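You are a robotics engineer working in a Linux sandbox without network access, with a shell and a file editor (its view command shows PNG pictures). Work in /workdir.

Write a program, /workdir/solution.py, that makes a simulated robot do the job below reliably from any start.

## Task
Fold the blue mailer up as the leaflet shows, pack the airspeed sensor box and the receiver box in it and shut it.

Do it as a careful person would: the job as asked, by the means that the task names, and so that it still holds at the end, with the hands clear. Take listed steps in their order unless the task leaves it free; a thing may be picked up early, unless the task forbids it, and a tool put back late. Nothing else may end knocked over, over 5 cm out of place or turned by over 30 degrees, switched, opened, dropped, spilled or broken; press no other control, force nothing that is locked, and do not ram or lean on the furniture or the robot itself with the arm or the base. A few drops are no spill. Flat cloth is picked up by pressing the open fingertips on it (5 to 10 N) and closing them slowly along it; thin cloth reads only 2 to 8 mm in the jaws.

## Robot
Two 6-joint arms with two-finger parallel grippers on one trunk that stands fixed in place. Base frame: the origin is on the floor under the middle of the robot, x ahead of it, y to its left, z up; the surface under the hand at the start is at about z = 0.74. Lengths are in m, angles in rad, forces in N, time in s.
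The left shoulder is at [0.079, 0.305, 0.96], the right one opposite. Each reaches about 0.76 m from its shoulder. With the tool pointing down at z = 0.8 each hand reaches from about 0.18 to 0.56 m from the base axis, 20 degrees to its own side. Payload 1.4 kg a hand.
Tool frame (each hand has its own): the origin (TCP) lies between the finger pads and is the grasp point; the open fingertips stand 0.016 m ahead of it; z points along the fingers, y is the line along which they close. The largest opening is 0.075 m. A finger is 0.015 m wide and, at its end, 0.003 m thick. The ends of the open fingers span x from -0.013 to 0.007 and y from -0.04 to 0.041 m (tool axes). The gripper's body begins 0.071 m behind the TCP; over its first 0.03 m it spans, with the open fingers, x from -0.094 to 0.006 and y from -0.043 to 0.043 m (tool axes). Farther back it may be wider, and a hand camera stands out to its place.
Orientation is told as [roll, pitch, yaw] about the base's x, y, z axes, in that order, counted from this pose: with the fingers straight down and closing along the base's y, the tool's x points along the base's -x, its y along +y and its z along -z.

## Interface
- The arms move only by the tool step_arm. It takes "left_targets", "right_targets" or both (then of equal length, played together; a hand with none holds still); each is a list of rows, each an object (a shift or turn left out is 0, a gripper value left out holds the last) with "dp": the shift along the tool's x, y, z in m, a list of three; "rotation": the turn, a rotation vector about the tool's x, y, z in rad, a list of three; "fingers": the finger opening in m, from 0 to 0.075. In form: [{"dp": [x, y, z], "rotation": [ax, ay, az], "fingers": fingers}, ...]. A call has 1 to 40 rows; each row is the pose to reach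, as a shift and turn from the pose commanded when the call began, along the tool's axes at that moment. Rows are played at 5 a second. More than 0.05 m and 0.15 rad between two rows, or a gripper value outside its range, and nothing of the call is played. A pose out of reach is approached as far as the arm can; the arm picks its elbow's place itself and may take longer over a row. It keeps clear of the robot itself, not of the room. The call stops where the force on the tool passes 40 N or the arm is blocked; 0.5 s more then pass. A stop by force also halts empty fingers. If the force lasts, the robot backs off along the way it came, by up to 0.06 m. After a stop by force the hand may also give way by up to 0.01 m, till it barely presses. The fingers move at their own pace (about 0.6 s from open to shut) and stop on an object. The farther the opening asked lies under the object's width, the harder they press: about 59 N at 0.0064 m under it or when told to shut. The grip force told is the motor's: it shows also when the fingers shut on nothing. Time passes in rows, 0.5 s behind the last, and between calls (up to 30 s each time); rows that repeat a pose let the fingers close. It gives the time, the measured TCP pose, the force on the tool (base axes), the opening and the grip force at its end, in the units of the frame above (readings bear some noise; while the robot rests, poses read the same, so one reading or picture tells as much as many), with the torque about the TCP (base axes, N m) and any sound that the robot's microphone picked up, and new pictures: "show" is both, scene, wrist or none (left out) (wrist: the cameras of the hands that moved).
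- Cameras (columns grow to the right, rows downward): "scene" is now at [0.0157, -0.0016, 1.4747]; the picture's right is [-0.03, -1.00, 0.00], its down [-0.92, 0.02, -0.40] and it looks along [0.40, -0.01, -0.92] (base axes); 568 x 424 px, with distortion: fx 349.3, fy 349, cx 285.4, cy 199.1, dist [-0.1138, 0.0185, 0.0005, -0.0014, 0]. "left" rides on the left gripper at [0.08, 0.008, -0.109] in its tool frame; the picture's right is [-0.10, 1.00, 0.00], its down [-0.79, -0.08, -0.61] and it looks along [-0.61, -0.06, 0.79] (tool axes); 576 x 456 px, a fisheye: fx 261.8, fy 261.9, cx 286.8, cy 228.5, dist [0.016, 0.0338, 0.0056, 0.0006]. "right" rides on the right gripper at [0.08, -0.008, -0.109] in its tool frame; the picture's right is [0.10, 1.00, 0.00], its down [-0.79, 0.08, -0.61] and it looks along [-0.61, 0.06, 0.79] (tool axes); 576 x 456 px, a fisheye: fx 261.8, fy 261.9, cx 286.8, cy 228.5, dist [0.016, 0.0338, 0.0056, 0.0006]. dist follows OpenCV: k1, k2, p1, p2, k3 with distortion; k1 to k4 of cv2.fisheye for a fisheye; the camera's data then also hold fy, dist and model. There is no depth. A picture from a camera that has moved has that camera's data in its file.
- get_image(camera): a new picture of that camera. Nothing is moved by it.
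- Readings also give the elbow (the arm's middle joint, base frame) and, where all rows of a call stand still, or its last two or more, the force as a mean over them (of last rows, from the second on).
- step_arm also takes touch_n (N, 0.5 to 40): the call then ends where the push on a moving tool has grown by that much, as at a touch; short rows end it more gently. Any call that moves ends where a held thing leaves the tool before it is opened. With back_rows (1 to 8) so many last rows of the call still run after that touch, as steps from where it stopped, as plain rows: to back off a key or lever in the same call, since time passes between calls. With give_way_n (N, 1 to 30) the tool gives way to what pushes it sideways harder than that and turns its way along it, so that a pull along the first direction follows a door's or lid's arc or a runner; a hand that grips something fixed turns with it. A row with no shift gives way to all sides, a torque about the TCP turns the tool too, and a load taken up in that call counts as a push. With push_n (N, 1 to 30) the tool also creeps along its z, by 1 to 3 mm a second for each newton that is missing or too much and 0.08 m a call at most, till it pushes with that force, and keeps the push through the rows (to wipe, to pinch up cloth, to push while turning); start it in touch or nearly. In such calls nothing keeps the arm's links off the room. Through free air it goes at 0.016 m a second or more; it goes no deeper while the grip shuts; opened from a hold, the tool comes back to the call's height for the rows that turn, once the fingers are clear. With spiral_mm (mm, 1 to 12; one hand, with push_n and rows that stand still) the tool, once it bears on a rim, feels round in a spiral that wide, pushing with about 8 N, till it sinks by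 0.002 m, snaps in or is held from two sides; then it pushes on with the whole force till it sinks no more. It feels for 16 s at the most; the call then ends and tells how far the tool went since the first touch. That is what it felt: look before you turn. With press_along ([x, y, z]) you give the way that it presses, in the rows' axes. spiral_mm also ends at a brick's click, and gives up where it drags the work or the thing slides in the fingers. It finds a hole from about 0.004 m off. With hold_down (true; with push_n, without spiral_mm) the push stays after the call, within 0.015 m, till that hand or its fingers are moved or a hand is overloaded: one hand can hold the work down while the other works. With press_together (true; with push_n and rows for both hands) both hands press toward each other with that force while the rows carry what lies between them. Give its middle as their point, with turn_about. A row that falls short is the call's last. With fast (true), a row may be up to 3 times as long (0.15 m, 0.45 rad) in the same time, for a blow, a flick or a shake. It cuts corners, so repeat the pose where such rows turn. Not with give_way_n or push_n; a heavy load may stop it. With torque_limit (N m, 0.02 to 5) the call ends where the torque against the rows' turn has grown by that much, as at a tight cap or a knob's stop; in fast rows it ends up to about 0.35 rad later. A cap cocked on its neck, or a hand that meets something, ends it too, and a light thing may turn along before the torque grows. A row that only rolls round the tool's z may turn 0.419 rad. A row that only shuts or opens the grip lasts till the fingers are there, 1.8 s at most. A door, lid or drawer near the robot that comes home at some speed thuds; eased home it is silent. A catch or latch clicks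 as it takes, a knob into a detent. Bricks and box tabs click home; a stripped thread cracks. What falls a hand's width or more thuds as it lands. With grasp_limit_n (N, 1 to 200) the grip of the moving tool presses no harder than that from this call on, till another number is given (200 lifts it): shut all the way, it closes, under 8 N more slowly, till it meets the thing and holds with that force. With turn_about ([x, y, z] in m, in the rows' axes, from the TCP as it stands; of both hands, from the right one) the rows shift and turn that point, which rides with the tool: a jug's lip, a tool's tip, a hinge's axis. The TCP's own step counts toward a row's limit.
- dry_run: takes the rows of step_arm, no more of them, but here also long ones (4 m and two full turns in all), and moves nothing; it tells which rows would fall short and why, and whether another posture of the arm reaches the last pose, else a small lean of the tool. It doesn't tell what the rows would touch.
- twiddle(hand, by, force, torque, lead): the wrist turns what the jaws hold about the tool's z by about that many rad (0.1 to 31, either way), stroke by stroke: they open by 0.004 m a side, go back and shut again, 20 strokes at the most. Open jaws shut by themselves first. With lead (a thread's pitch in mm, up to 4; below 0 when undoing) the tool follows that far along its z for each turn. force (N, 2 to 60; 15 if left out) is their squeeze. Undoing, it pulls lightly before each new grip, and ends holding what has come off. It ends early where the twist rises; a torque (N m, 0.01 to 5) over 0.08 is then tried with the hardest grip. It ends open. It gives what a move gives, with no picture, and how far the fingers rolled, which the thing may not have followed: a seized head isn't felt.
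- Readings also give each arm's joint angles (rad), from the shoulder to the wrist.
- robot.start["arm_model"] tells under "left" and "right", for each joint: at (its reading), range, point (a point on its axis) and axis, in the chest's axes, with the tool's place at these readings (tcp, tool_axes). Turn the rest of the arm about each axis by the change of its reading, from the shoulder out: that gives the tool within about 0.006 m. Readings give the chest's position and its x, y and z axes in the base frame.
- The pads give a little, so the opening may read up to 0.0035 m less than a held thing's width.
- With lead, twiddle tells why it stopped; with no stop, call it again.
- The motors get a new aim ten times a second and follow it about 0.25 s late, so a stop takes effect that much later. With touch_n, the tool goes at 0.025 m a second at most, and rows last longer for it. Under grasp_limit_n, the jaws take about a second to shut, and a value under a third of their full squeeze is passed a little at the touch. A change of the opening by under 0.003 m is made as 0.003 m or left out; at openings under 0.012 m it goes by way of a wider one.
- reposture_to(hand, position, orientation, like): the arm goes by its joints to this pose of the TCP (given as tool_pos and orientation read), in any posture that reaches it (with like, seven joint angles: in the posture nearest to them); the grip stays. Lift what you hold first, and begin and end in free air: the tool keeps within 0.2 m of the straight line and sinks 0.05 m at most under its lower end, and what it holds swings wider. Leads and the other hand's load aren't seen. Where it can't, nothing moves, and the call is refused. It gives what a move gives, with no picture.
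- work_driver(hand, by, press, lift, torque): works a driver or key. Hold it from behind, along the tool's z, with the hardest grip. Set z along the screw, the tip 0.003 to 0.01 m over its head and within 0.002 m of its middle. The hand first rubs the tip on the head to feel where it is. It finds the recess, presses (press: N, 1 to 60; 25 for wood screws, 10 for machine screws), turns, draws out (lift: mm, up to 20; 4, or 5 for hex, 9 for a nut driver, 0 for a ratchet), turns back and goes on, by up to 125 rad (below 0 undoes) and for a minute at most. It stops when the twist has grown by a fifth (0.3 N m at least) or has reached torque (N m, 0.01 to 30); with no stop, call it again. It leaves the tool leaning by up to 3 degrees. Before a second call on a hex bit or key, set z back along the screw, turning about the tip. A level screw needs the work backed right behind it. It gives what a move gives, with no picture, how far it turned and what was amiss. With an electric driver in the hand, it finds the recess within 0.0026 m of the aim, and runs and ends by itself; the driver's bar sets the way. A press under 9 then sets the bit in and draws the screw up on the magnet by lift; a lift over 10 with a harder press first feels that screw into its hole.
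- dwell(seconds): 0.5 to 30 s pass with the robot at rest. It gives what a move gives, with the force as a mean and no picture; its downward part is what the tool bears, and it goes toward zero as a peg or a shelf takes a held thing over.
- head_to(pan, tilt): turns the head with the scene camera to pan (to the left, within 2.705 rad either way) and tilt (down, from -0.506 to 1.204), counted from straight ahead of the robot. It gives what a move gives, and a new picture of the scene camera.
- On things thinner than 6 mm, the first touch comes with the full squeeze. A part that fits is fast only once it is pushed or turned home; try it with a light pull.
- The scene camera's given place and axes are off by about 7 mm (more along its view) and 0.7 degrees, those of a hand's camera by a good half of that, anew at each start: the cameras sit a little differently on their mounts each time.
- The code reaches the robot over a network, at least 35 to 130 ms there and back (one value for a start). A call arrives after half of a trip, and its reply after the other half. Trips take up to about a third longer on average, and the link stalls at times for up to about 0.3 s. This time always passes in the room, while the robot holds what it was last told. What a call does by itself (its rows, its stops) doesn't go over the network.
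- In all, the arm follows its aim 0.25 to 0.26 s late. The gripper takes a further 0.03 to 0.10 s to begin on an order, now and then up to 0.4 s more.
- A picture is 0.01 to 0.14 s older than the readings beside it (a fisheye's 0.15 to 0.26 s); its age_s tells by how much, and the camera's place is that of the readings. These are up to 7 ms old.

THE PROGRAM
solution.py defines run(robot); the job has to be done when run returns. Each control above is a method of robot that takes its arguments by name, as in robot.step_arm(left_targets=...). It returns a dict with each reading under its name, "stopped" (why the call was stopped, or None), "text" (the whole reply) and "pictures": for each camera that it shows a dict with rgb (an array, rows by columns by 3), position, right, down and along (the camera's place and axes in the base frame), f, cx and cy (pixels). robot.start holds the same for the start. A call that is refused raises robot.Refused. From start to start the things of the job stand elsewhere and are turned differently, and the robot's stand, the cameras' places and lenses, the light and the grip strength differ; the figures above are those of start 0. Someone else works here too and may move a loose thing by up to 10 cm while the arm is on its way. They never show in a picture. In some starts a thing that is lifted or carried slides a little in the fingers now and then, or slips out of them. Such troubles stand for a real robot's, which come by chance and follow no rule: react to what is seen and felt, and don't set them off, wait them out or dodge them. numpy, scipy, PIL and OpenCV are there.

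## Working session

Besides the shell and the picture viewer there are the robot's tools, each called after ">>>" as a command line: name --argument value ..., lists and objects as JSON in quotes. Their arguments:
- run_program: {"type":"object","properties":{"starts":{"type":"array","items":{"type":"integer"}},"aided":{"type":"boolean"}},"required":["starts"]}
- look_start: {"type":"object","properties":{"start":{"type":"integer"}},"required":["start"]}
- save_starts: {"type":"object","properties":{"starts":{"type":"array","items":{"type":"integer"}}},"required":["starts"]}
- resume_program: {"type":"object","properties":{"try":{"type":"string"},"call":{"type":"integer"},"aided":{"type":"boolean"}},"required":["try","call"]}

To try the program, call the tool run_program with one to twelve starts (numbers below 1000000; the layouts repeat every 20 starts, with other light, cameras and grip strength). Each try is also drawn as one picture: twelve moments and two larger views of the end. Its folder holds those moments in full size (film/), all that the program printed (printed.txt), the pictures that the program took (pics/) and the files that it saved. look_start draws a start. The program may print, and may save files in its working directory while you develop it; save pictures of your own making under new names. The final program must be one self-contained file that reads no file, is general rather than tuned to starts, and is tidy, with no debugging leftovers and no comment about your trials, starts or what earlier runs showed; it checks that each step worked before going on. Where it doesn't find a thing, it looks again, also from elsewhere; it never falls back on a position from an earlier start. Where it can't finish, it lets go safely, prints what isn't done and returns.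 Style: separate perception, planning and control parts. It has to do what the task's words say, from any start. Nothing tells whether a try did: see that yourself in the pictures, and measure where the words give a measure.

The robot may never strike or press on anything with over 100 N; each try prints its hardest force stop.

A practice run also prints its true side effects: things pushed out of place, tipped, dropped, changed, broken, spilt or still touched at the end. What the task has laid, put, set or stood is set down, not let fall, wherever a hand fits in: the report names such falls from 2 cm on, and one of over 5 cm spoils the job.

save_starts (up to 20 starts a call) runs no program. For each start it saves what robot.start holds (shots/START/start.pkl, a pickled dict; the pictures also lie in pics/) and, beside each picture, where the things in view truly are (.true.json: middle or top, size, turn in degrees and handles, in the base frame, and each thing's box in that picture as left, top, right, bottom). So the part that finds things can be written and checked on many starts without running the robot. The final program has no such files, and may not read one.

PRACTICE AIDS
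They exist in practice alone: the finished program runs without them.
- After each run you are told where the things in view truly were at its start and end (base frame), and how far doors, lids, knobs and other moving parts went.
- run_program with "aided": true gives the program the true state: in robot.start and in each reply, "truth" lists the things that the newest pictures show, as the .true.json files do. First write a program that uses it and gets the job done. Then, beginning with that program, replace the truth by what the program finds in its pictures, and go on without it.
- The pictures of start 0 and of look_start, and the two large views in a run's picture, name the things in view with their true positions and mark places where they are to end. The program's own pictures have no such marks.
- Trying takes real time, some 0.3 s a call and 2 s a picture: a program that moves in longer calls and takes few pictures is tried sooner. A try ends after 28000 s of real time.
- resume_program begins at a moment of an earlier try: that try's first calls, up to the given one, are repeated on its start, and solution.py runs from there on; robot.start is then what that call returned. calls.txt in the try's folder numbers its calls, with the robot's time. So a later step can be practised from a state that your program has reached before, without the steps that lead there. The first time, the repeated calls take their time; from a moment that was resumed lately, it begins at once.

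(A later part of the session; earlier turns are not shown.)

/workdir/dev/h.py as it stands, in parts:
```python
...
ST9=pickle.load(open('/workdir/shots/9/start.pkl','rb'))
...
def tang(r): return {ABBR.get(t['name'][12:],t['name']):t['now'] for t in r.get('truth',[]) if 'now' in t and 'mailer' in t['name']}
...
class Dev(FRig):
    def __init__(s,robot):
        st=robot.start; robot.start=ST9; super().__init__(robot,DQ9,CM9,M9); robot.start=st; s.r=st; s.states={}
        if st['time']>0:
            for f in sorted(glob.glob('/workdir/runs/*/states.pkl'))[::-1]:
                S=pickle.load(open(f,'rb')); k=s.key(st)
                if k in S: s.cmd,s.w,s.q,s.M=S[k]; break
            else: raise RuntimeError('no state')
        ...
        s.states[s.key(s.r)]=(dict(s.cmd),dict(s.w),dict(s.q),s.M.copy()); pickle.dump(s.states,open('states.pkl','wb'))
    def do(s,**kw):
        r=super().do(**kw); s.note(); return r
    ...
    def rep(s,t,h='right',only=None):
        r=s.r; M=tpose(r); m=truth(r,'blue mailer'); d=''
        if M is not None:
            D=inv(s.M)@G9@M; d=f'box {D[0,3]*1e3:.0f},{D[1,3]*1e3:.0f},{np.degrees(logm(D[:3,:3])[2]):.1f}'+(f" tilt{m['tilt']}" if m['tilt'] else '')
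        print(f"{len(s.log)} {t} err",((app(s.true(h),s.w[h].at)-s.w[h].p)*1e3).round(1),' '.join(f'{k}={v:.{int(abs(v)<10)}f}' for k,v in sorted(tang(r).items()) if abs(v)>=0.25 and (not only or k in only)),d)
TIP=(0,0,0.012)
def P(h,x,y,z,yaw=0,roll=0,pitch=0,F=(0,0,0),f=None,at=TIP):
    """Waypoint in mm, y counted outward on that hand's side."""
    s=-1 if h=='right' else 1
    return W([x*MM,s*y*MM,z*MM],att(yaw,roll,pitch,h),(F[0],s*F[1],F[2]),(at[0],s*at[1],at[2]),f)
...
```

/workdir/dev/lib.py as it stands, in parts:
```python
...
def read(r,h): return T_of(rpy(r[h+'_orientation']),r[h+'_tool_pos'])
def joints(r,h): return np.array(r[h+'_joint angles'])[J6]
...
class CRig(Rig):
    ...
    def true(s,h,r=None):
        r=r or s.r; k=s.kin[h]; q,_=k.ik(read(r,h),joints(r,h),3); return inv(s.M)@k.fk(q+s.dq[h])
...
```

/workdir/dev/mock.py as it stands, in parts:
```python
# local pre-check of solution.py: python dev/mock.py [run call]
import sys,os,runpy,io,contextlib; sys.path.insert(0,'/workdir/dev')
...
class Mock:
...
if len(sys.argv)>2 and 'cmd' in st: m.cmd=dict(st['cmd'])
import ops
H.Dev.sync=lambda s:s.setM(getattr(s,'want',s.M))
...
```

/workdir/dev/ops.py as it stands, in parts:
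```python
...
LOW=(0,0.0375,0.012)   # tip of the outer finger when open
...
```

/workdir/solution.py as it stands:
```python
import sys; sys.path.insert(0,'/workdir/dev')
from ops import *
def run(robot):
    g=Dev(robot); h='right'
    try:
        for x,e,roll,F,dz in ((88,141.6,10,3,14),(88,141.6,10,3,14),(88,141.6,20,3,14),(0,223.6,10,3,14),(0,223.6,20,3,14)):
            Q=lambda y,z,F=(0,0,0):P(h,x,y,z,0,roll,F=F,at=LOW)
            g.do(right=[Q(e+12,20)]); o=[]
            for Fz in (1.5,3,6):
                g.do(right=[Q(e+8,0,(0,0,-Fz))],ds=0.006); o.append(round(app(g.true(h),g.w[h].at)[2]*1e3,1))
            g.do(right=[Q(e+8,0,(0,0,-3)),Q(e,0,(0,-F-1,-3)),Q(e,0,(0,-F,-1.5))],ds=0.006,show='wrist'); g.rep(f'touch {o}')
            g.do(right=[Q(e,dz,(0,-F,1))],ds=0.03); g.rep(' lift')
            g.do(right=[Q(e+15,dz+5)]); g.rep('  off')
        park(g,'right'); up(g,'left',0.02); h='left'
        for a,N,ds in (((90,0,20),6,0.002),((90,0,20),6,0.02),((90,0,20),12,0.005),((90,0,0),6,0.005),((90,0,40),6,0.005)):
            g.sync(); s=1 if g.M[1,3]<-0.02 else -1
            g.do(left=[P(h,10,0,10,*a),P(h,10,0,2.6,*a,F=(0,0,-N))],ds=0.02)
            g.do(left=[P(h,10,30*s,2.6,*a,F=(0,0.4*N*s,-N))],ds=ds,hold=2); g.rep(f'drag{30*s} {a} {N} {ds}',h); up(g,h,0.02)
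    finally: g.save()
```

```bash
cd /workdir; cat runs/022_start9/calls.txt | tail -2; python - <<'E'
s=open('dev/h.py').read()
a=s.index("    def __init__(s,robot):"); b=s.index("    def do(s,**kw):")
s=s[:a]+'''    def __init__(s,robot,run=None,call=0):
        st=robot.start; robot.start=ST9; super().__init__(robot,DQ9,CM9,M9); robot.start=st; s.r=st; s.states={}; s.n0=call
        if run:
            s.states={k:v for k,v in pickle.load(open(glob.glob(f'/workdir/runs/{run}*')[0]+'/states.pkl','rb')).items() if k<=call}
            s.cmd,s.w,s.q,s.M,r=s.states[call]; s.cmd=dict(s.cmd); s.w=dict(s.w); s.q=dict(s.q)
            if st['time']==0: s.r=r; robot.resume(r,s.cmd)
    def note(s):
        s.states[s.n0+len(s.log)]=(dict(s.cmd),dict(s.w),dict(s.q),s.M.copy(),{k:v for k,v in s.r.items() if k!='pictures'})
    def save(s):
        super().save(); pickle.dump(s.states,open('states.pkl','wb'))
'''+s[b:]
s=s.replace('f"{len(s.log)} {t} err"','f"{s.n0+len(s.log)} {t} err"')
open('dev/h.py','w').write(s)
s=open('dev/mock.py').read()
a=s.index("st=ST9"); b=s.index("import ops")
s=s[:a]+'''    def resume(s,r,cmd): s.r=dict(r); s.cmd=dict(cmd); s.q={h:joints(r,h) for h in HANDS}; s.f={h:r[h+'_gripper_width'] for h in HANDS}
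st=dict(ST9,truth=pickle.load(open('/workdir/runs/016_start9/log.pkl','rb'))[0]['truth'])
os.chdir('/workdir/tmp'); m=Mock(st)
'''+s[b:]
open('dev/mock.py','w').write(s)
import pickle
S=pickle.load(open('runs/021_start9/states.pkl','rb')) if 0 else None
E
python - <<'E'
import sys; sys.path.insert(0,'/workdir/dev')
from h import *
S=pickle.load(open('/workdir/runs/021_start9/states.pkl','rb')); L=pickle.load(open('/workdir/runs/021_start9/log.pkl','rb'))[1]
N={i+1:(*S[(r['time'],*r['left_tool_pos'],*r['right_tool_pos'])],{k:v for k,v in r.items() if k!='pictures'}) for i,r in enumerate(L)}
pickle.dump(N,open('/workdir/runs/021_start9/states.pkl','wb'))
E
sed -i "s/g=Dev(robot)/g=Dev(robot,'021',17)/" solution.py; python dev/mock.py
```

```text
16 38.8 s step_arm
17 41.0 s step_arm
mock ok 52 calls 118 s
```

>>> resume_program --try "021_start9" --call 17 --aided true

```text
start 9: the program ran to its end; ended at 122 s after 52 calls; force stops 0; side effects: none; picture: runs/023_start9/film.png
truly, at the start (base frame, m): blue mailer middle [0.315, -0.036, 0.741], turned -68.0 degrees; airspeed sensor box middle [0.467, 0.218, 0.749], turned -48.0 degrees; blue mailer inside top [0.319, -0.035, 0.743], turned -68.0 degrees; receiver box middle [0.572, -0.236, 0.749], turned -75.0 degrees; carbon tube middle [0.367, 0.462, 0.759], turned 0.0 degrees; spruce stringer middle [0.367, 0.422, 0.758], turned 0.0 degrees; leading edge strip middle [0.367, 0.375, 0.765], turned 0.0 degrees; battery pack middle [0.357, -0.465, 0.75], turned -86.0 degrees; strip holder middle [0.367, 0.38, 0.75], turned -90.0 degrees; trailing edge strip middle [0.367, 0.312, 0.76], turned 0.0 degrees; clamp bar middle [0.337, -0.615, 0.746], turned -90.0 degrees; autopilot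 middle [0.462, -0.465, 0.748], turned -180.0 degrees; satellite antenna middle [0.552, -0.465, 0.773], turned -90.0 degrees; peg strip middle [0.337, -0.765, 0.749], turned -90.0 degrees; blue mailer right inner wall middle [0.387, -0.217, 0.741], turned to 0.0 degrees (shut 90.0, open 0.0); antenna holder middle [0.552, -0.465, 0.75], turned -90.0 degrees
truly, at the end (base frame, m): blue mailer middle [0.318, -0.037, 0.742], turned -85.0 degrees; blue mailer inside top [0.322, -0.036, 0.743], turned -85.0 degrees; receiver box middle [0.572, -0.236, 0.749], turned -75.0 degrees; blue mailer back wall middle [0.406, -0.029, 0.742], turned to -0.0 degrees (shut 90.0, open 0.0); blue mailer front wall middle [0.23, -0.045, 0.742], turned to 0.0 degrees (shut 90.0, open 0.0); blue mailer left outer wall middle [0.307, 0.088, 0.742], turned to 0.0 degrees (shut 90.0, open 0.0); blue mailer right outer wall middle [0.329, -0.161, 0.742], turned to 0.0 degrees (shut 90.0, open 0.0); blue mailer left back ear middle [0.394, 0.085, 0.742], turned to 0.0 degrees (shut 90.0, open 0.0); blue mailer left front ear middle [0.221, 0.07, 0.742], turned to 0.0 degrees (shut 90.0, open 0.0); blue mailer right back ear middle [0.414, -0.144, 0.742], turned to 0.0 degrees (shut 90.0, open 0.0); blue mailer left wall top middle [0.304, 0.122, 0.742], turned to -0.0 degrees (shut 90.0, open 0.0); blue mailer right front ear middle [0.242, -0.159, 0.742], turned to 0.0 degrees (shut 90.0, open 0.0); blue mailer right wall top middle [0.332, -0.196, 0.742], turned to 0.9 degrees (shut 90.0, open 0.0); blue mailer lid middle [0.492, -0.021, 0.742], turned to -0.0 degrees (shut 90.0, open 0.0); blue mailer left inner wall middle [0.3, 0.157, 0.742], turned to -0.0 degrees (shut 90.0, open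 0.0); blue mailer right inner wall middle [0.335, -0.23, 0.743], turned to 1.0 degrees (shut 90.0, open 0.0)
truly, parts that move: blue mailer right inner wall turns from 90 (shut) to 0 (open) degrees: 0 at the start, 0 to 1.9 on the way, 1 at the end; blue mailer right back ear turns from 90 (shut) to 0 (open) degrees: 0 at the start, 0 to 13 on the way, 0 at the end; blue mailer left outer wall turns from 90 (shut) to 0 (open) degrees: 0 at the start, 0 to 0 on the way, 0 at the end; blue mailer left wall top turns from 90 (shut) to 0 (open) degrees: -0 at the start, -0 to -0 on the way, -0 at the end; blue mailer left back ear turns from 90 (shut) to 0 (open) degrees: 0 at the start, 0 to 0 on the way, 0 at the end; blue mailer back wall turns from 90 (shut) to 0 (open) degrees: -0 at the start, -0 to -0 on the way, -0 at the end; blue mailer left front ear turns from 90 (shut) to 0 (open) degrees: 0 at the start, 0 to 0 on the way, 0 at the end; blue mailer front wall turns from 90 (shut) to 0 (open) degrees: 0 at the start, 0 to 0 on the way, 0 at the end
22 touch [np.float64(0.4), np.float64(0.3), np.float64(0.1)] err [-1.8  1.8  0.6]  box 1,-1,0.3
23  lift err [-1.7  2.9 -1.5] rBE=13 box 1,-1,0.3
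24   off err [-3.1  1.1 -0.1]  box 1,-1,0.4
29 touch [np.float64(0.3), np.float64(0.3), np.float64(-0.0)] err [-0.7  2.   0.9]  box 1,-1,0.3
30  lift err [-0.4  5.5 -1.1]  box 1,-1,0.3
31   off err [-1.3  1.3 -1.9]  box 1,-1,0.3
36 touch [np.float64(0.6), np.float64(0.5), np.float64(0.2)] err [-0.1  1.3  0.8]  box 1,-1,0.2
37  lift err [-0.  10.   1.9]  box 1,-1,0.2
38   off err [-0.9  0.9 -1.4]  box 1,-1,0.2
43 touch [np.float64(0.3), np.float64(0.3), np.float64(0.1)] err [-0.4  0.2  0.4]  box 1,-1,0.2
44  lift err [-0.2  0.8  0. ] rI=1.8 rO=4.1 rP=2.2 box 1,-1,0.2
45   off err [-4.  -0.7 -1. ] rI=1.1 rP=1.0 box 1,-1,0.2
50 touch [np.float64(0.3), np.float64(0.3), np.float64(0.1)] err [0.3 0.3 0.8] rI=1.0 rP=1.0 box 1,-1,0.4
51  lift err [-0.1  0.7 -0.4] rI=1.9 rO=4.7 rP=2.2 box 1,-1,0.4
52   off err [-2.5 -0.5 -1.1] rI=1.1 rP=1.0 box 1,-1,0.4
56 drag30 (90, 0, 20) 6 0.002 err [  1.4 -11.3   3.6] rP=1.0 box 1,8,-0.2
59 drag-30 (90, 0, 20) 6 0.02 err [-1.   9.2  4.3] rI=1.0 rP=0.9 box 2,-16,0.7
62 drag30 (90, 0, 20) 12 0.005 err [ -1.5 -10.    2.2] rP=0.9 box 3,12,-0.3
65 drag30 (90, 0, 0) 6 0.005 err [  1.4 -10.9   2.1] rP=0.9 box 1,13,-0.6
68 drag-30 (90, 0, 40) 6 0.005 err [2.7 0.3 5.7] rP=0.9 box 4,-25,0.8
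```

```bash
cd /workdir
cat > solution.py <<'E'
import sys; sys.path.insert(0,'/workdir/dev')
from ops import *
def run(robot):
    g=Dev(robot,'021',17); h='right'
    try:
      x,e=85,141.6
      for roll in (4,9):
        for F in (0.6,1.3,2.2):
          o=[]
          for k in range(4):
            Q=lambda y,z,F=(0,0,0):P(h,x+3*k-4,y,z,0,roll,F=F,at=LOW)
            g.do(right=[Q(e+8,10),Q(e+7,0,(0,0,-3)),Q(e,0,(0,-3,-3)),Q(e,0,(0,-F,-2.5))],ds=0.006); p=app(g.true(h),g.w[h].at)*1e3
            g.do(right=[Q(e,10,(0,-F,1))],ds=0.03); o.append(f"{tang(g.r)['rBE']:.0f}({p[1]+e:.1f},{p[2]:.1f})")
            g.do(right=[Q(e+10,12)])
          print(roll,F,*o)
      g.rep('end')
    finally: g.save()
E
python dev/mock.py
```

```text
mock ok 72 calls 137 s
```

>>> resume_program --try "021_start9" --call 17 --aided true

```text
start 9: the program ran to its end; ended at 143 s after 72 calls; force stops 0; side effects: spares is still touched; picture: runs/024_start9/film.png
truly, at the start (base frame, m): blue mailer middle [0.315, -0.036, 0.741], turned -68.0 degrees; airspeed sensor box middle [0.467, 0.218, 0.749], turned -48.0 degrees; blue mailer inside top [0.319, -0.035, 0.743], turned -68.0 degrees; receiver box middle [0.572, -0.236, 0.749], turned -75.0 degrees; carbon tube middle [0.367, 0.462, 0.759], turned 0.0 degrees; spruce stringer middle [0.367, 0.422, 0.758], turned 0.0 degrees; leading edge strip middle [0.367, 0.375, 0.765], turned 0.0 degrees; battery pack middle [0.357, -0.465, 0.75], turned -86.0 degrees; strip holder middle [0.367, 0.38, 0.75], turned -90.0 degrees; trailing edge strip middle [0.367, 0.312, 0.76], turned 0.0 degrees; clamp bar middle [0.337, -0.615, 0.746], turned -90.0 degrees; autopilot middle [0.462, -0.465,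 0.748], turned -180.0 degrees; satellite antenna middle [0.552, -0.465, 0.773], turned -90.0 degrees; peg strip middle [0.337, -0.765, 0.749], turned -90.0 degrees; blue mailer right inner wall middle [0.387, -0.217, 0.741], turned to 0.0 degrees (shut 90.0, open 0.0); antenna holder middle [0.552, -0.465, 0.75], turned -90.0 degrees
truly, at the end (base frame, m): blue mailer middle [0.308, -0.031, 0.741], turned -85.0 degrees; airspeed sensor box middle [0.467, 0.218, 0.749], turned -48.0 degrees; blue mailer inside top [0.312, -0.03, 0.743], turned -85.0 degrees; receiver box middle [0.572, -0.236, 0.749], turned -75.0 degrees; blue mailer right back ear middle [0.404, -0.138, 0.742], turned to 0.4 degrees (shut 90.0, open 0.0); blue mailer left outer wall middle [0.296, 0.094, 0.742], turned to 0.0 degrees (shut 90.0, open 0.0); blue mailer right lid wing middle [0.491, -0.12, 0.742], turned to 0.0 degrees (shut 90.0, open 0.0); blue mailer right outer wall middle [0.319, -0.155, 0.741], turned to -0.0 degrees (shut 90.0, open 0.0); blue mailer right wall top middle [0.322, -0.19, 0.741], turned to 0.0 degrees (shut 90.0, open 0.0); blue mailer left wall top middle [0.293, 0.128, 0.742], turned to -0.0 degrees (shut 90.0, open 0.0); blue mailer left back ear middle [0.384, 0.091, 0.742], turned to 0.0 degrees (shut 90.0, open 0.0); blue mailer back wall middle [0.395, -0.023, 0.741], turned to 0.0 degrees (shut 90.0, open 0.0); blue mailer left front ear middle [0.211, 0.076, 0.742], turned to 0.0 degrees (shut 90.0, open 0.0); blue mailer front wall middle [0.22, -0.039, 0.742], turned to 0.0 degrees (shut 90.0, open 0.0); blue mailer right inner wall middle [0.325, -0.224, 0.741], turned to -0.0 degrees (shut 90.0, open 0.0); blue mailer left inner wall middle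 [0.29, 0.163, 0.742], turned to -0.0 degrees (shut 90.0, open 0.0)
truly, parts that move: blue mailer right inner wall turns from 90 (shut) to 0 (open) degrees: 0 at the start, 0 to 0 on the way, -0 at the end; blue mailer right back ear turns from 90 (shut) to 0 (open) degrees: 0 at the start, 0 to 8.4 on the way, 0.4 at the end; blue mailer left outer wall turns from 90 (shut) to 0 (open) degrees: 0 at the start, 0 to 0 on the way, 0 at the end; blue mailer left wall top turns from 90 (shut) to 0 (open) degrees: -0 at the start, -0 to -0 on the way, -0 at the end; blue mailer left back ear turns from 90 (shut) to 0 (open) degrees: 0 at the start, 0 to 0 on the way, 0 at the end; blue mailer back wall turns from 90 (shut) to 0 (open) degrees: -0 at the start, -0 to -0 on the way, 0 at the end; blue mailer left front ear turns from 90 (shut) to 0 (open) degrees: 0 at the start, 0 to 0 on the way, 0 at the end; blue mailer front wall turns from 90 (shut) to 0 (open) degrees: 0 at the start, 0 to 0 on the way, 0 at the end
4 0.6 0(-0.3,0.2) 0(-4.5,0.2) 0(-0.2,0.6) 0(-3.5,0.2)
4 1.3 1(1.2,0.5) 1(-2.5,0.3) 1(-0.6,0.1) 1(-0.6,0.3)
4 2.2 8(-0.6,0.2) 8(-2.2,0.3) 6(-3.0,0.4) 1(-2.3,0.3)
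9 0.6 1(0.7,0.4) 1(-4.5,0.1) 1(-5.6,0.4) 1(-3.3,0.3)
9 1.3 6(-2.6,0.6) 1(-1.0,0.5) 1(-3.2,0.5) 1(-4.0,0.2)
9 2.2 8(-1.3,0.4) 8(1.0,0.2) 8(-2.2,0.4) 7(-2.1,0.5)
89 end err [-1.1  1.1 -2.5] rBE=0.4 box 1,-2,0.2
```

```bash
cd /workdir; cat >> dev/ops.py <<'E'
def pry(g,h,Q,e,L,top,F=2.2,show='none'):
    """Q(d,z,Fin,Fup): waypoint d mm outward; lifts the edge at d=e, L from its hinge, by friction."""
    g.do(**{h:[Q(e+8,12,0,0),Q(e+6,0,0,-3),Q(e+3,0,2,-2),Q(e,0,3.5,-2),Q(e,0,F,-2)]},ds=0.006); g.rep('touch',h)
    ws=[]
    for a in np.linspace(0,top,int(top*L/57/10)+2)[1:]:
        c,s=cs(a); ws.append(Q(e-L+L*c,L*s,F*c,1.0))
    g.do(**{h:ws},ds=0.03,show=show); g.rep('lift',h)
    g.do(**{h:[Q(e-L+L*c+3,L*s,0,0),Q(e+14,L*s,0,0)]}); g.rep('off',h)
def barc(th,y,r,p,F=1.5,rad=45):
    c,s=cs(th); return P('right',56.4+rad*c+5*s,y,rad*s-3*c+1,0,r,p,F=(-F*s,0,F*c))
E
cat > solution.py <<'E'
import sys; sys.path.insert(0,'/workdir/dev')
from ops import *
def run(robot):
    g=Dev(robot,'021',17); h='right'
    try:
        pry(g,h,lambda d,z,a,b:P(h,88,d,z,0,9,F=(0,-a,b),at=LOW),141.6,51.6,32,show='wrist')
        Q=lambda y,z,r,F=(0,0,0):P(h,100,y,z,0,r,F=F,f=0)
        g.do(right=[Q(160,18,50)],hold=3)
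        g.do(right=[Q(152,4,50),Q(150,1,50,(0,0,-0.5)),Q(132,1,50,(0,-1,0))],ds=0.008); g.rep('under')
        g.do(right=[Q(115,6,55,(0,-1,0)),Q(104,10,60,(0,-1,0))],ds=0.008); g.rep('in')
        for a in ((20,102,65,0),(30,100,70,0),(45,88,72,0),(60,80,70,-4),(80,80,68,-6),(105,80,60,-6)):
            g.do(right=[barc(*a)],ds=0.008,show='scene' if a[0] in (30,60,105) else 'none'); g.rep(a[0])
        g.do(right=[barc(80,80,68,-6,0),barc(55,80,70,0,0),barc(30,90,70,0,0),P(h,100,170,25,0,60)],ds=0.015,show='scene'); g.rep('free')
    finally: g.save()
E
python dev/mock.py
```

```text
mock ok 13 calls 63 s
```

>>> resume_program --try "021_start9" --call 17 --aided true

```text
start 9: the program ran to its end; ended at 64 s after 13 calls; force stops 0; side effects: spares is still touched; picture: runs/025_start9/film.png
truly, at the start (base frame, m): blue mailer middle [0.315, -0.036, 0.741], turned -68.0 degrees; airspeed sensor box middle [0.467, 0.218, 0.749], turned -48.0 degrees; blue mailer inside top [0.319, -0.035, 0.743], turned -68.0 degrees; receiver box middle [0.572, -0.236, 0.749], turned -75.0 degrees; carbon tube middle [0.367, 0.462, 0.759], turned 0.0 degrees; spruce stringer middle [0.367, 0.422, 0.758], turned 0.0 degrees; leading edge strip middle [0.367, 0.375, 0.765], turned 0.0 degrees; battery pack middle [0.357, -0.465, 0.75], turned -86.0 degrees; strip holder middle [0.367, 0.38, 0.75], turned -90.0 degrees; trailing edge strip middle [0.367, 0.312, 0.76], turned 0.0 degrees; clamp bar middle [0.337, -0.615, 0.746], turned -90.0 degrees; autopilot middle [0.462, -0.465, 0.748], turned -180.0 degrees; satellite antenna middle [0.552, -0.465, 0.773], turned -90.0 degrees; peg strip middle [0.337, -0.765, 0.749], turned -90.0 degrees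; blue mailer right inner wall middle [0.387, -0.217, 0.741], turned to 0.0 degrees (shut 90.0, open 0.0); antenna holder middle [0.552, -0.465, 0.75], turned -90.0 degrees
truly, at the end (base frame, m): blue mailer middle [0.316, -0.025, 0.741], turned -77.0 degrees; airspeed sensor box middle [0.467, 0.218, 0.749], turned -48.0 degrees; blue mailer inside top [0.32, -0.024, 0.743], turned -77.0 degrees; receiver box middle [0.572, -0.236, 0.749], turned -75.0 degrees; blue mailer left outer wall middle [0.289, 0.097, 0.742], turned to 0.0 degrees (shut 90.0, open 0.0); blue mailer right inner wall middle [0.36, -0.214, 0.742], turned to 0.0 degrees (shut 90.0, open 0.0); blue mailer right wall top middle [0.352, -0.181, 0.742], turned to 0.0 degrees (shut 90.0, open 0.0); blue mailer right back ear middle [0.426, -0.118, 0.742], turned to 1.2 degrees (shut 90.0, open 0.0); blue mailer right outer wall middle [0.344, -0.147, 0.742], turned to 0.0 degrees (shut 90.0, open 0.0); blue mailer left back ear middle [0.375, 0.107, 0.742], turned to 0.0 degrees (shut 90.0, open 0.0); blue mailer left wall top middle [0.281, 0.131, 0.742], turned to -0.0 degrees (shut 90.0, open 0.0); blue mailer back wall middle [0.402, -0.005, 0.741], turned to 0.0 degrees (shut 90.0, open 0.0); blue mailer left front ear middle [0.206, 0.068, 0.742], turned to 0.0 degrees (shut 90.0, open 0.0); blue mailer front wall middle [0.231, -0.044, 0.742], turned to 0.0 degrees (shut 90.0, open 0.0); blue mailer left inner wall middle [0.273, 0.164, 0.742], turned to -0.0 degrees (shut 90.0, open 0.0); blue mailer right lid wing middle [0.51, -0.089, 0.742], turned to 0.0 degrees (shut 90.0, open 0.0)
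truly, parts that move: blue mailer right inner wall turns from 90 (shut) to 0 (open) degrees: 0 at the start, 0 to 0 on the way, 0 at the end; blue mailer right back ear turns from 90 (shut) to 0 (open) degrees: 0 at the start, 0 to 1.2 on the way, 1.2 at the end; blue mailer left outer wall turns from 90 (shut) to 0 (open) degrees: 0 at the start, 0 to 0 on the way, 0 at the end; blue mailer left wall top turns from 90 (shut) to 0 (open) degrees: -0 at the start, -0 to -0 on the way, -0 at the end; blue mailer left back ear turns from 90 (shut) to 0 (open) degrees: 0 at the start, 0 to 0 on the way, 0 at the end; blue mailer back wall turns from 90 (shut) to 0 (open) degrees: -0 at the start, -0 to -0 on the way, 0 at the end; blue mailer left front ear turns from 90 (shut) to 0 (open) degrees: 0 at the start, 0 to 0 on the way, 0 at the end; blue mailer front wall turns from 90 (shut) to 0 (open) degrees: 0 at the start, 0 to 0 on the way, 0 at the end
18 touch err [-0.5  1.6  0.3]  box 1,-1,0.3
19 lift err [1.4 6.4 0.9]  box 1,-1,0.3
20 off err [-0.8  0.9 -3.1]  box 1,-1,0.3
22 under err [  2.1 -10.1  -0.9]  box 1,-1,0.4
23 in err [ 12.3 -21.   -9.1] rBE=1.0 box 10,3,7.4
24 20 err [-0.9 -1.7  0.9] rBE=1.2 box 11,3,7.8
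25 30 err [-1.2  1.7  6. ] rBE=1.2 box 11,3,7.8
26 45 err [-4.3 -0.1  0.3] rBE=1.2 box 11,3,7.8
27 60 err [-6.   0.5  0.5] rBE=1.2 box 11,3,7.8
28 80 err [-7.   1.  -2.1] rBE=1.2 box 11,3,7.8
29 105 err [-7.4 -0.4 -3.6] rBE=1.2 box 11,3,7.8
30 free err [-2.   0.9 -1.6] rBE=1.2 box 11,3,7.8
```

```bash
cd /workdir; cat > solution.py <<'E'
import sys; sys.path.insert(0,'/workdir/dev')
from ops import *
def run(robot):
    g=Dev(robot,'021',17); h='right'
    try:
      x,e=80,141.6
      V={'A':(9,[(7,0,0,-3),(0,0,3,-3),(0,0,2.2,-2.5),(0,0,2.2,-2.5),(0,0,2.2,-2.5),(0,10,2.2,1)]),
         'B':(9,[(4,0,0,-3),(4,0,0,-3),(0,0,2.2,-2),(0,0,2.2,-.7),(0,10,2.2,1)]),
         'C':(9,[(6,0,0,-2),(6,0,0,-1),(0,0,2,-1),(0,0,2,-1),(0,0,2,-1),(0,10,2,1)]),
         'D':(5,[(6,0,0,-2),(6,0,0,-1),(0,0,2,-1),(0,0,2,-1),(0,0,2,-1),(0,10,2,1)]),
         'E':(9,[(6,0,0,-2),(6,0,0,-1),(0,0,1.3,-.7),(0,0,1.3,-.7),(0,0,1.3,-.7),(0,10,1.3,1)]),
         'F':(9,[(6,0,0,-2),(6,0,0,-1),(0,0,2,-1),(0,0,2,-1),(0,0,2,0),(0,2,2,.5),(0,4,2,1),(0,7,2,1),(0,10,2,1)])}
      for n,(roll,seq) in V.items():
          o=[]
          for k in range(6):
            Q=lambda d,z,a,b:P(h,x+3*k-7,e+d+(k%3-1)*1.5,z,0,roll,F=(0,-a,b),at=LOW)
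            g.do(right=[Q(10,12,0,0),Q(7,4,0,0)],hold=0)
            g.do(right=[Q(*s) for s in seq],ds=0.03,hold=0); o.append(f"{tang(g.r)['rBE']:.0f}({(app(g.true(h),g.w[h].at)[1]*1e3+e):.0f})")
          print(n,*o)
      g.rep('end')
    finally: g.save()
E
python dev/mock.py
```

```text
mock ok 72 calls 142 s
```

>>> resume_program --try "021_start9" --call 17 --aided true

```text
start 9: the program ran to its end; ended at 148 s after 72 calls; force stops 0; side effects: spares is still touched; picture: runs/026_start9/film.png
truly, at the start (base frame, m): blue mailer middle [0.315, -0.036, 0.741], turned -68.0 degrees; airspeed sensor box middle [0.467, 0.218, 0.749], turned -48.0 degrees; blue mailer inside top [0.319, -0.035, 0.743], turned -68.0 degrees; receiver box middle [0.572, -0.236, 0.749], turned -75.0 degrees; carbon tube middle [0.367, 0.462, 0.759], turned 0.0 degrees; spruce stringer middle [0.367, 0.422, 0.758], turned 0.0 degrees; leading edge strip middle [0.367, 0.375, 0.765], turned 0.0 degrees; battery pack middle [0.357, -0.465, 0.75], turned -86.0 degrees; strip holder middle [0.367, 0.38, 0.75], turned -90.0 degrees; trailing edge strip middle [0.367, 0.312, 0.76], turned 0.0 degrees; clamp bar middle [0.337, -0.615, 0.746], turned -90.0 degrees; autopilot middle [0.462, -0.465, 0.748], turned -180.0 degrees; satellite antenna middle [0.552, -0.465, 0.773], turned -90.0 degrees; peg strip middle [0.337, -0.765, 0.749], turned -90.0 degrees; blue mailer right inner wall middle [0.387, -0.217, 0.741], turned to 0.0 degrees (shut 90.0, open 0.0); antenna holder middle [0.552, -0.465, 0.75], turned -90.0 degrees
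truly, at the end (base frame, m): blue mailer middle [0.308, -0.031, 0.741], turned -85.0 degrees; airspeed sensor box middle [0.467, 0.218, 0.749], turned -48.0 degrees; blue mailer inside top [0.312, -0.03, 0.743], turned -85.0 degrees; receiver box middle [0.572, -0.236, 0.749], turned -75.0 degrees; blue mailer right back ear middle [0.404, -0.137, 0.742], turned to 0.5 degrees (shut 90.0, open 0.0); blue mailer left outer wall middle [0.296, 0.094, 0.742], turned to 0.0 degrees (shut 90.0, open 0.0); blue mailer right lid wing middle [0.491, -0.12, 0.742], turned to 0.0 degrees (shut 90.0, open 0.0); blue mailer right outer wall middle [0.319, -0.155, 0.742], turned to 0.0 degrees (shut 90.0, open 0.0); blue mailer left wall top middle [0.293, 0.129, 0.742], turned to -0.0 degrees (shut 90.0, open 0.0); blue mailer left back ear middle [0.384, 0.092, 0.742], turned to 0.0 degrees (shut 90.0, open 0.0); blue mailer back wall middle [0.395, -0.023, 0.742], turned to 0.0 degrees (shut 90.0, open 0.0); blue mailer right wall top middle [0.322, -0.19, 0.742], turned to -0.0 degrees (shut 90.0, open 0.0); blue mailer left front ear middle [0.211, 0.076, 0.742], turned to 0.0 degrees (shut 90.0, open 0.0); blue mailer front wall middle [0.22, -0.039, 0.742], turned to 0.0 degrees (shut 90.0, open 0.0); blue mailer right inner wall middle [0.325, -0.224, 0.742], turned to -0.0 degrees (shut 90.0, open 0.0); blue mailer left inner wall middle [0.29, 0.163, 0.742], turned to -0.0 degrees (shut 90.0, open 0.0)
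truly, parts that move: blue mailer right inner wall turns from 90 (shut) to 0 (open) degrees: 0 at the start, 0 to 0 on the way, -0 at the end; blue mailer right back ear turns from 90 (shut) to 0 (open) degrees: 0 at the start, 0 to 9.6 on the way, 0.5 at the end; blue mailer left outer wall turns from 90 (shut) to 0 (open) degrees: 0 at the start, 0 to 0 on the way, 0 at the end; blue mailer left wall top turns from 90 (shut) to 0 (open) degrees: -0 at the start, -0 to -0 on the way, -0 at the end; blue mailer left back ear turns from 90 (shut) to 0 (open) degrees: 0 at the start, 0 to 0 on the way, 0 at the end; blue mailer back wall turns from 90 (shut) to 0 (open) degrees: -0 at the start, -0 to -0 on the way, 0 at the end; blue mailer left front ear turns from 90 (shut) to 0 (open) degrees: 0 at the start, 0 to 0 on the way, 0 at the end; blue mailer front wall turns from 90 (shut) to 0 (open) degrees: 0 at the start, 0 to 0 on the way, 0 at the end
A 6(2) 0(3) 1(3) 7(2) 0(4) 7(2)
B 8(2) 8(2) 1(2) 9(2) 6(1) 1(3)
C 7(1) 7(1) 1(2) 8(2) 1(2) 0(2)
D 10(2) 7(2) 8(2) 7(2) 7(1) 8(2)
E 8(1) 1(1) 1(-1) 0(3) 0(1) 1(0)
F 8(1) 1(3) 0(2) 8(1) 1(6) 0(2)
89 end err [-0.6  4.  -1. ] rBE=0.5 box 1,-2,0.2
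```

```bash
cd /workdir; cat > solution.py <<'E'
import sys; sys.path.insert(0,'/workdir/dev')
from ops import *
def run(robot):
    g=Dev(robot,'021',17); h='right'
    try:
      x,e=80,141.6
      for yaw,roll,pitch,F,Fz in ((0,3.5,0,2,1),(0,5,0,2,1),(0,5,0,3,1.5),(0,6.5,0,2,1),(0,5,15,2,1),(10,5,0,2,1),(0,5,0,2,2),(0,5,-10,2,1)):
          o=[]; seq=[(6,0,0,-2),(6,0,0,-Fz),(0,0,F,-Fz),(0,0,F,-Fz),(0,0,F,-Fz),(0,10,F,1)]
          for k in range(6):
            Q=lambda d,z,a,b:P(h,x+3*k-7,e+d+(k%3-1)*1.5,z,yaw,roll,pitch,F=(0,-a,b),at=LOW)
            g.do(right=[Q(10,12,0,0),Q(7,4,0,0)],hold=0)
            g.do(right=[Q(*s) for s in seq],ds=0.03,hold=0); o.append(f"{tang(g.r)['rBE']:.0f}({(app(g.true(h),g.w[h].at)[1]*1e3+e):.0f})")
          print(yaw,roll,pitch,F,Fz,*o)
      g.rep('end')
    finally: g.save()
E
python dev/mock.py
```

```text
mock ok 96 calls 171 s
```

>>> resume_program --try "021_start9" --call 17 --aided true

```text
start 9: the program ran to its end; ended at 180 s after 96 calls; force stops 0; side effects: spares is still touched; picture: runs/027_start9/film.png
truly, at the start (base frame, m): blue mailer middle [0.315, -0.036, 0.741], turned -68.0 degrees; airspeed sensor box middle [0.467, 0.218, 0.749], turned -48.0 degrees; blue mailer inside top [0.319, -0.035, 0.743], turned -68.0 degrees; receiver box middle [0.572, -0.236, 0.749], turned -75.0 degrees; carbon tube middle [0.367, 0.462, 0.759], turned 0.0 degrees; spruce stringer middle [0.367, 0.422, 0.758], turned 0.0 degrees; leading edge strip middle [0.367, 0.375, 0.765], turned 0.0 degrees; battery pack middle [0.357, -0.465, 0.75], turned -86.0 degrees; strip holder middle [0.367, 0.38, 0.75], turned -90.0 degrees; trailing edge strip middle [0.367, 0.312, 0.76], turned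 0.0 degrees; clamp bar middle [0.337, -0.615, 0.746], turned -90.0 degrees; autopilot middle [0.462, -0.465, 0.748], turned -180.0 degrees; satellite antenna middle [0.552, -0.465, 0.773], turned -90.0 degrees; peg strip middle [0.337, -0.765, 0.749], turned -90.0 degrees; blue mailer right inner wall middle [0.387, -0.217, 0.741], turned to 0.0 degrees (shut 90.0, open 0.0); antenna holder middle [0.552, -0.465, 0.75], turned -90.0 degrees
truly, at the end (base frame, m): blue mailer middle [0.308, -0.031, 0.741], turned -85.0 degrees; airspeed sensor box middle [0.467, 0.218, 0.749], turned -48.0 degrees; blue mailer inside top [0.312, -0.03, 0.743], turned -85.0 degrees; receiver box middle [0.572, -0.236, 0.749], turned -75.0 degrees; blue mailer right back ear middle [0.405, -0.137, 0.742], turned to 0.3 degrees (shut 90.0, open 0.0); blue mailer left outer wall middle [0.296, 0.094, 0.742], turned to 0.0 degrees (shut 90.0, open 0.0); blue mailer right lid wing middle [0.492, -0.119, 0.742], turned to 0.0 degrees (shut 90.0, open 0.0); blue mailer right outer wall middle [0.319, -0.155, 0.742], turned to 0.0 degrees (shut 90.0, open 0.0); blue mailer left wall top middle [0.293, 0.128, 0.742], turned to -0.0 degrees (shut 90.0, open 0.0); blue mailer left back ear middle [0.384, 0.092, 0.742], turned to 0.0 degrees (shut 90.0, open 0.0); blue mailer back wall middle [0.396, -0.023, 0.742], turned to 0.0 degrees (shut 90.0, open 0.0); blue mailer left front ear middle [0.211, 0.076, 0.742], turned to 0.0 degrees (shut 90.0, open 0.0); blue mailer front wall middle [0.221, -0.039, 0.742], turned to 0.0 degrees (shut 90.0, open 0.0); blue mailer right wall top middle [0.323, -0.19, 0.742], turned to 0.0 degrees (shut 90.0, open 0.0); blue mailer right inner wall middle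 [0.326, -0.224, 0.742], turned to -0.0 degrees (shut 90.0, open 0.0); blue mailer lid middle [0.482, -0.015, 0.742], turned to -0.0 degrees (shut 90.0, open 0.0)
truly, parts that move: blue mailer right inner wall turns from 90 (shut) to 0 (open) degrees: 0 at the start, 0 to 0 on the way, -0 at the end; blue mailer right back ear turns from 90 (shut) to 0 (open) degrees: 0 at the start, 0 to 10.2 on the way, 0.3 at the end; blue mailer left outer wall turns from 90 (shut) to 0 (open) degrees: 0 at the start, 0 to 0 on the way, 0 at the end; blue mailer left wall top turns from 90 (shut) to 0 (open) degrees: -0 at the start, -0 to -0 on the way, -0 at the end; blue mailer left back ear turns from 90 (shut) to 0 (open) degrees: 0 at the start, 0 to 0 on the way, 0 at the end; blue mailer back wall turns from 90 (shut) to 0 (open) degrees: -0 at the start, -0 to -0 on the way, 0 at the end; blue mailer left front ear turns from 90 (shut) to 0 (open) degrees: 0 at the start, 0 to 0 on the way, 0 at the end; blue mailer front wall turns from 90 (shut) to 0 (open) degrees: 0 at the start, 0 to 0 on the way, 0 at the end
0 3.5 0 2 1 6(2) 7(2) 6(2) 1(4) 1(2) 1(3)
0 5 0 2 1 8(2) 8(2) 1(4) 8(2) 1(2) 1(4)
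0 5 0 3 1.5 9(2) 8(2) 9(2) 6(2) 8(2) 8(2)
0 6.5 0 2 1 8(2) 7(1) 7(2) 7(2) 6(1) 1(3)
0 5 15 2 1 6(2) 7(1) 1(3) 6(2) 6(2) 7(0)
10 5 0 2 1 7(0) 1(2) 10(1) 7(1) 1(3) 10(1)
0 5 0 2 2 1(3) 8(2) 7(2) 7(2) 8(2) 0(4)
0 5 -10 2 1 0(7) 0(5) 0(1) 0(5) 7(2) 0(3)
113 end err [-0.6  4.1 -1. ] rBE=0.3 box 2,-2,0.6
```

```bash
cd /workdir; sed -i 's/for yaw,roll,pitch,F,Fz in .*/for yaw,roll,pitch,F,Fz in ((0,5,0,3,1.5),(0,5,0,4,2),(0,5,0,5.5,2.5),(0,4,0,3,1),(0,6.5,0,3.5,2),(0,5,12,3,1.5)):/; s/for k in range(6):/for k in range(10):/; s/x+3\*k-7/x+2*k-7/' solution.py; python dev/mock.py
```

```text
mock ok 120 calls 227 s
```

>>> resume_program --try "021_start9" --call 17 --aided true

```text
start 9: the program ran to its end; ended at 238 s after 120 calls; force stops 0; side effects: spares is still touched; spares right back ear is still touched; picture: runs/028_start9/film.png
truly, at the start (base frame, m): blue mailer middle [0.315, -0.036, 0.741], turned -68.0 degrees; airspeed sensor box middle [0.467, 0.218, 0.749], turned -48.0 degrees; blue mailer inside top [0.319, -0.035, 0.743], turned -68.0 degrees; receiver box middle [0.572, -0.236, 0.749], turned -75.0 degrees; carbon tube middle [0.367, 0.462, 0.759], turned 0.0 degrees; spruce stringer middle [0.367, 0.422, 0.758], turned 0.0 degrees; leading edge strip middle [0.367, 0.375, 0.765], turned 0.0 degrees; battery pack middle [0.357, -0.465, 0.75], turned -86.0 degrees; strip holder middle [0.367, 0.38, 0.75], turned -90.0 degrees; trailing edge strip middle [0.367, 0.312, 0.76], turned 0.0 degrees; clamp bar middle [0.337, -0.615, 0.746], turned -90.0 degrees; autopilot middle [0.462, -0.465, 0.748], turned -180.0 degrees; satellite antenna middle [0.552, -0.465, 0.773], turned -90.0 degrees; peg strip middle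 [0.337, -0.765, 0.749], turned -90.0 degrees; blue mailer right inner wall middle [0.387, -0.217, 0.741], turned to 0.0 degrees (shut 90.0, open 0.0); antenna holder middle [0.552, -0.465, 0.75], turned -90.0 degrees
truly, at the end (base frame, m): blue mailer middle [0.308, -0.03, 0.741], turned -84.0 degrees; airspeed sensor box middle [0.467, 0.218, 0.749], turned -48.0 degrees; blue mailer inside top [0.312, -0.03, 0.743], turned -84.0 degrees; receiver box middle [0.572, -0.236, 0.749], turned -75.0 degrees; blue mailer right back ear middle [0.406, -0.136, 0.744], turned to 6.6 degrees (shut 90.0, open 0.0); blue mailer left outer wall middle [0.296, 0.094, 0.742], turned to 0.0 degrees (shut 90.0, open 0.0); blue mailer right lid wing middle [0.493, -0.118, 0.742], turned to 0.0 degrees (shut 90.0, open 0.0); blue mailer right outer wall middle [0.32, -0.155, 0.742], turned to 0.0 degrees (shut 90.0, open 0.0); blue mailer left back ear middle [0.383, 0.093, 0.742], turned to 0.0 degrees (shut 90.0, open 0.0); blue mailer left wall top middle [0.293, 0.129, 0.742], turned to -0.0 degrees (shut 90.0, open 0.0); blue mailer back wall middle [0.396, -0.022, 0.741], turned to 0.0 degrees (shut 90.0, open 0.0); blue mailer right wall top middle [0.324, -0.189, 0.742], turned to 0.0 degrees (shut 90.0, open 0.0); blue mailer left front ear middle [0.211, 0.076, 0.742], turned to 0.0 degrees (shut 90.0, open 0.0); blue mailer front wall middle [0.221, -0.039, 0.742], turned to 0.0 degrees (shut 90.0, open 0.0); blue mailer right inner wall middle [0.327, -0.223, 0.742], turned to -0.0 degrees (shut 90.0, open 0.0); blue mailer left inner wall middle [0.289, 0.163, 0.742], turned to -0.0 degrees (shut 90.0, open 0.0)
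truly, parts that move: blue mailer right inner wall turns from 90 (shut) to 0 (open) degrees: 0 at the start, 0 to 0 on the way, -0 at the end; blue mailer right back ear turns from 90 (shut) to 0 (open) degrees: 0 at the start, 0 to 9.6 on the way, 6.6 at the end; blue mailer left outer wall turns from 90 (shut) to 0 (open) degrees: 0 at the start, 0 to 0 on the way, 0 at the end; blue mailer left wall top turns from 90 (shut) to 0 (open) degrees: -0 at the start, -0 to -0 on the way, -0 at the end; blue mailer left back ear turns from 90 (shut) to 0 (open) degrees: 0 at the start, 0 to 0 on the way, 0 at the end; blue mailer back wall turns from 90 (shut) to 0 (open) degrees: -0 at the start, -0 to -0 on the way, 0 at the end; blue mailer left front ear turns from 90 (shut) to 0 (open) degrees: 0 at the start, 0 to 0 on the way, 0 at the end; blue mailer front wall turns from 90 (shut) to 0 (open) degrees: 0 at the start, 0 to 0 on the way, 0 at the end
0 5 0 3 1.5 7(2) 9(2) 8(2) 9(2) 7(2) 8(2) 7(2) 6(2) 8(2) 8(2)
0 5 0 4 2 6(2) 8(2) 8(2) 7(3) 8(2) 6(2) 7(2) 8(3) 7(3) 7(3)
0 5 0 5.5 2.5 8(3) 7(3) 8(3) 9(3) 8(3) 8(3) 9(3) 8(4) 7(3) 9(4)
0 4 0 3 1 10(3) 8(2) 8(3) 7(2) 8(3) 8(3) 9(3) 7(3) 8(3) 7(3)
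0 6.5 0 3.5 2 8(3) 9(3) 9(2) 8(3) 7(3) 8(3) 8(3) 8(3) 8(3) 6(3)
0 5 12 3 1.5 8(2) 6(2) 8(2) 6(2) 5(2) 7(2) 8(3) 5(2) 7(2) 7(3)
137 end err [ 0.2  1.5 -2.2] rBE=6.6 box 2,-1,0.6
```

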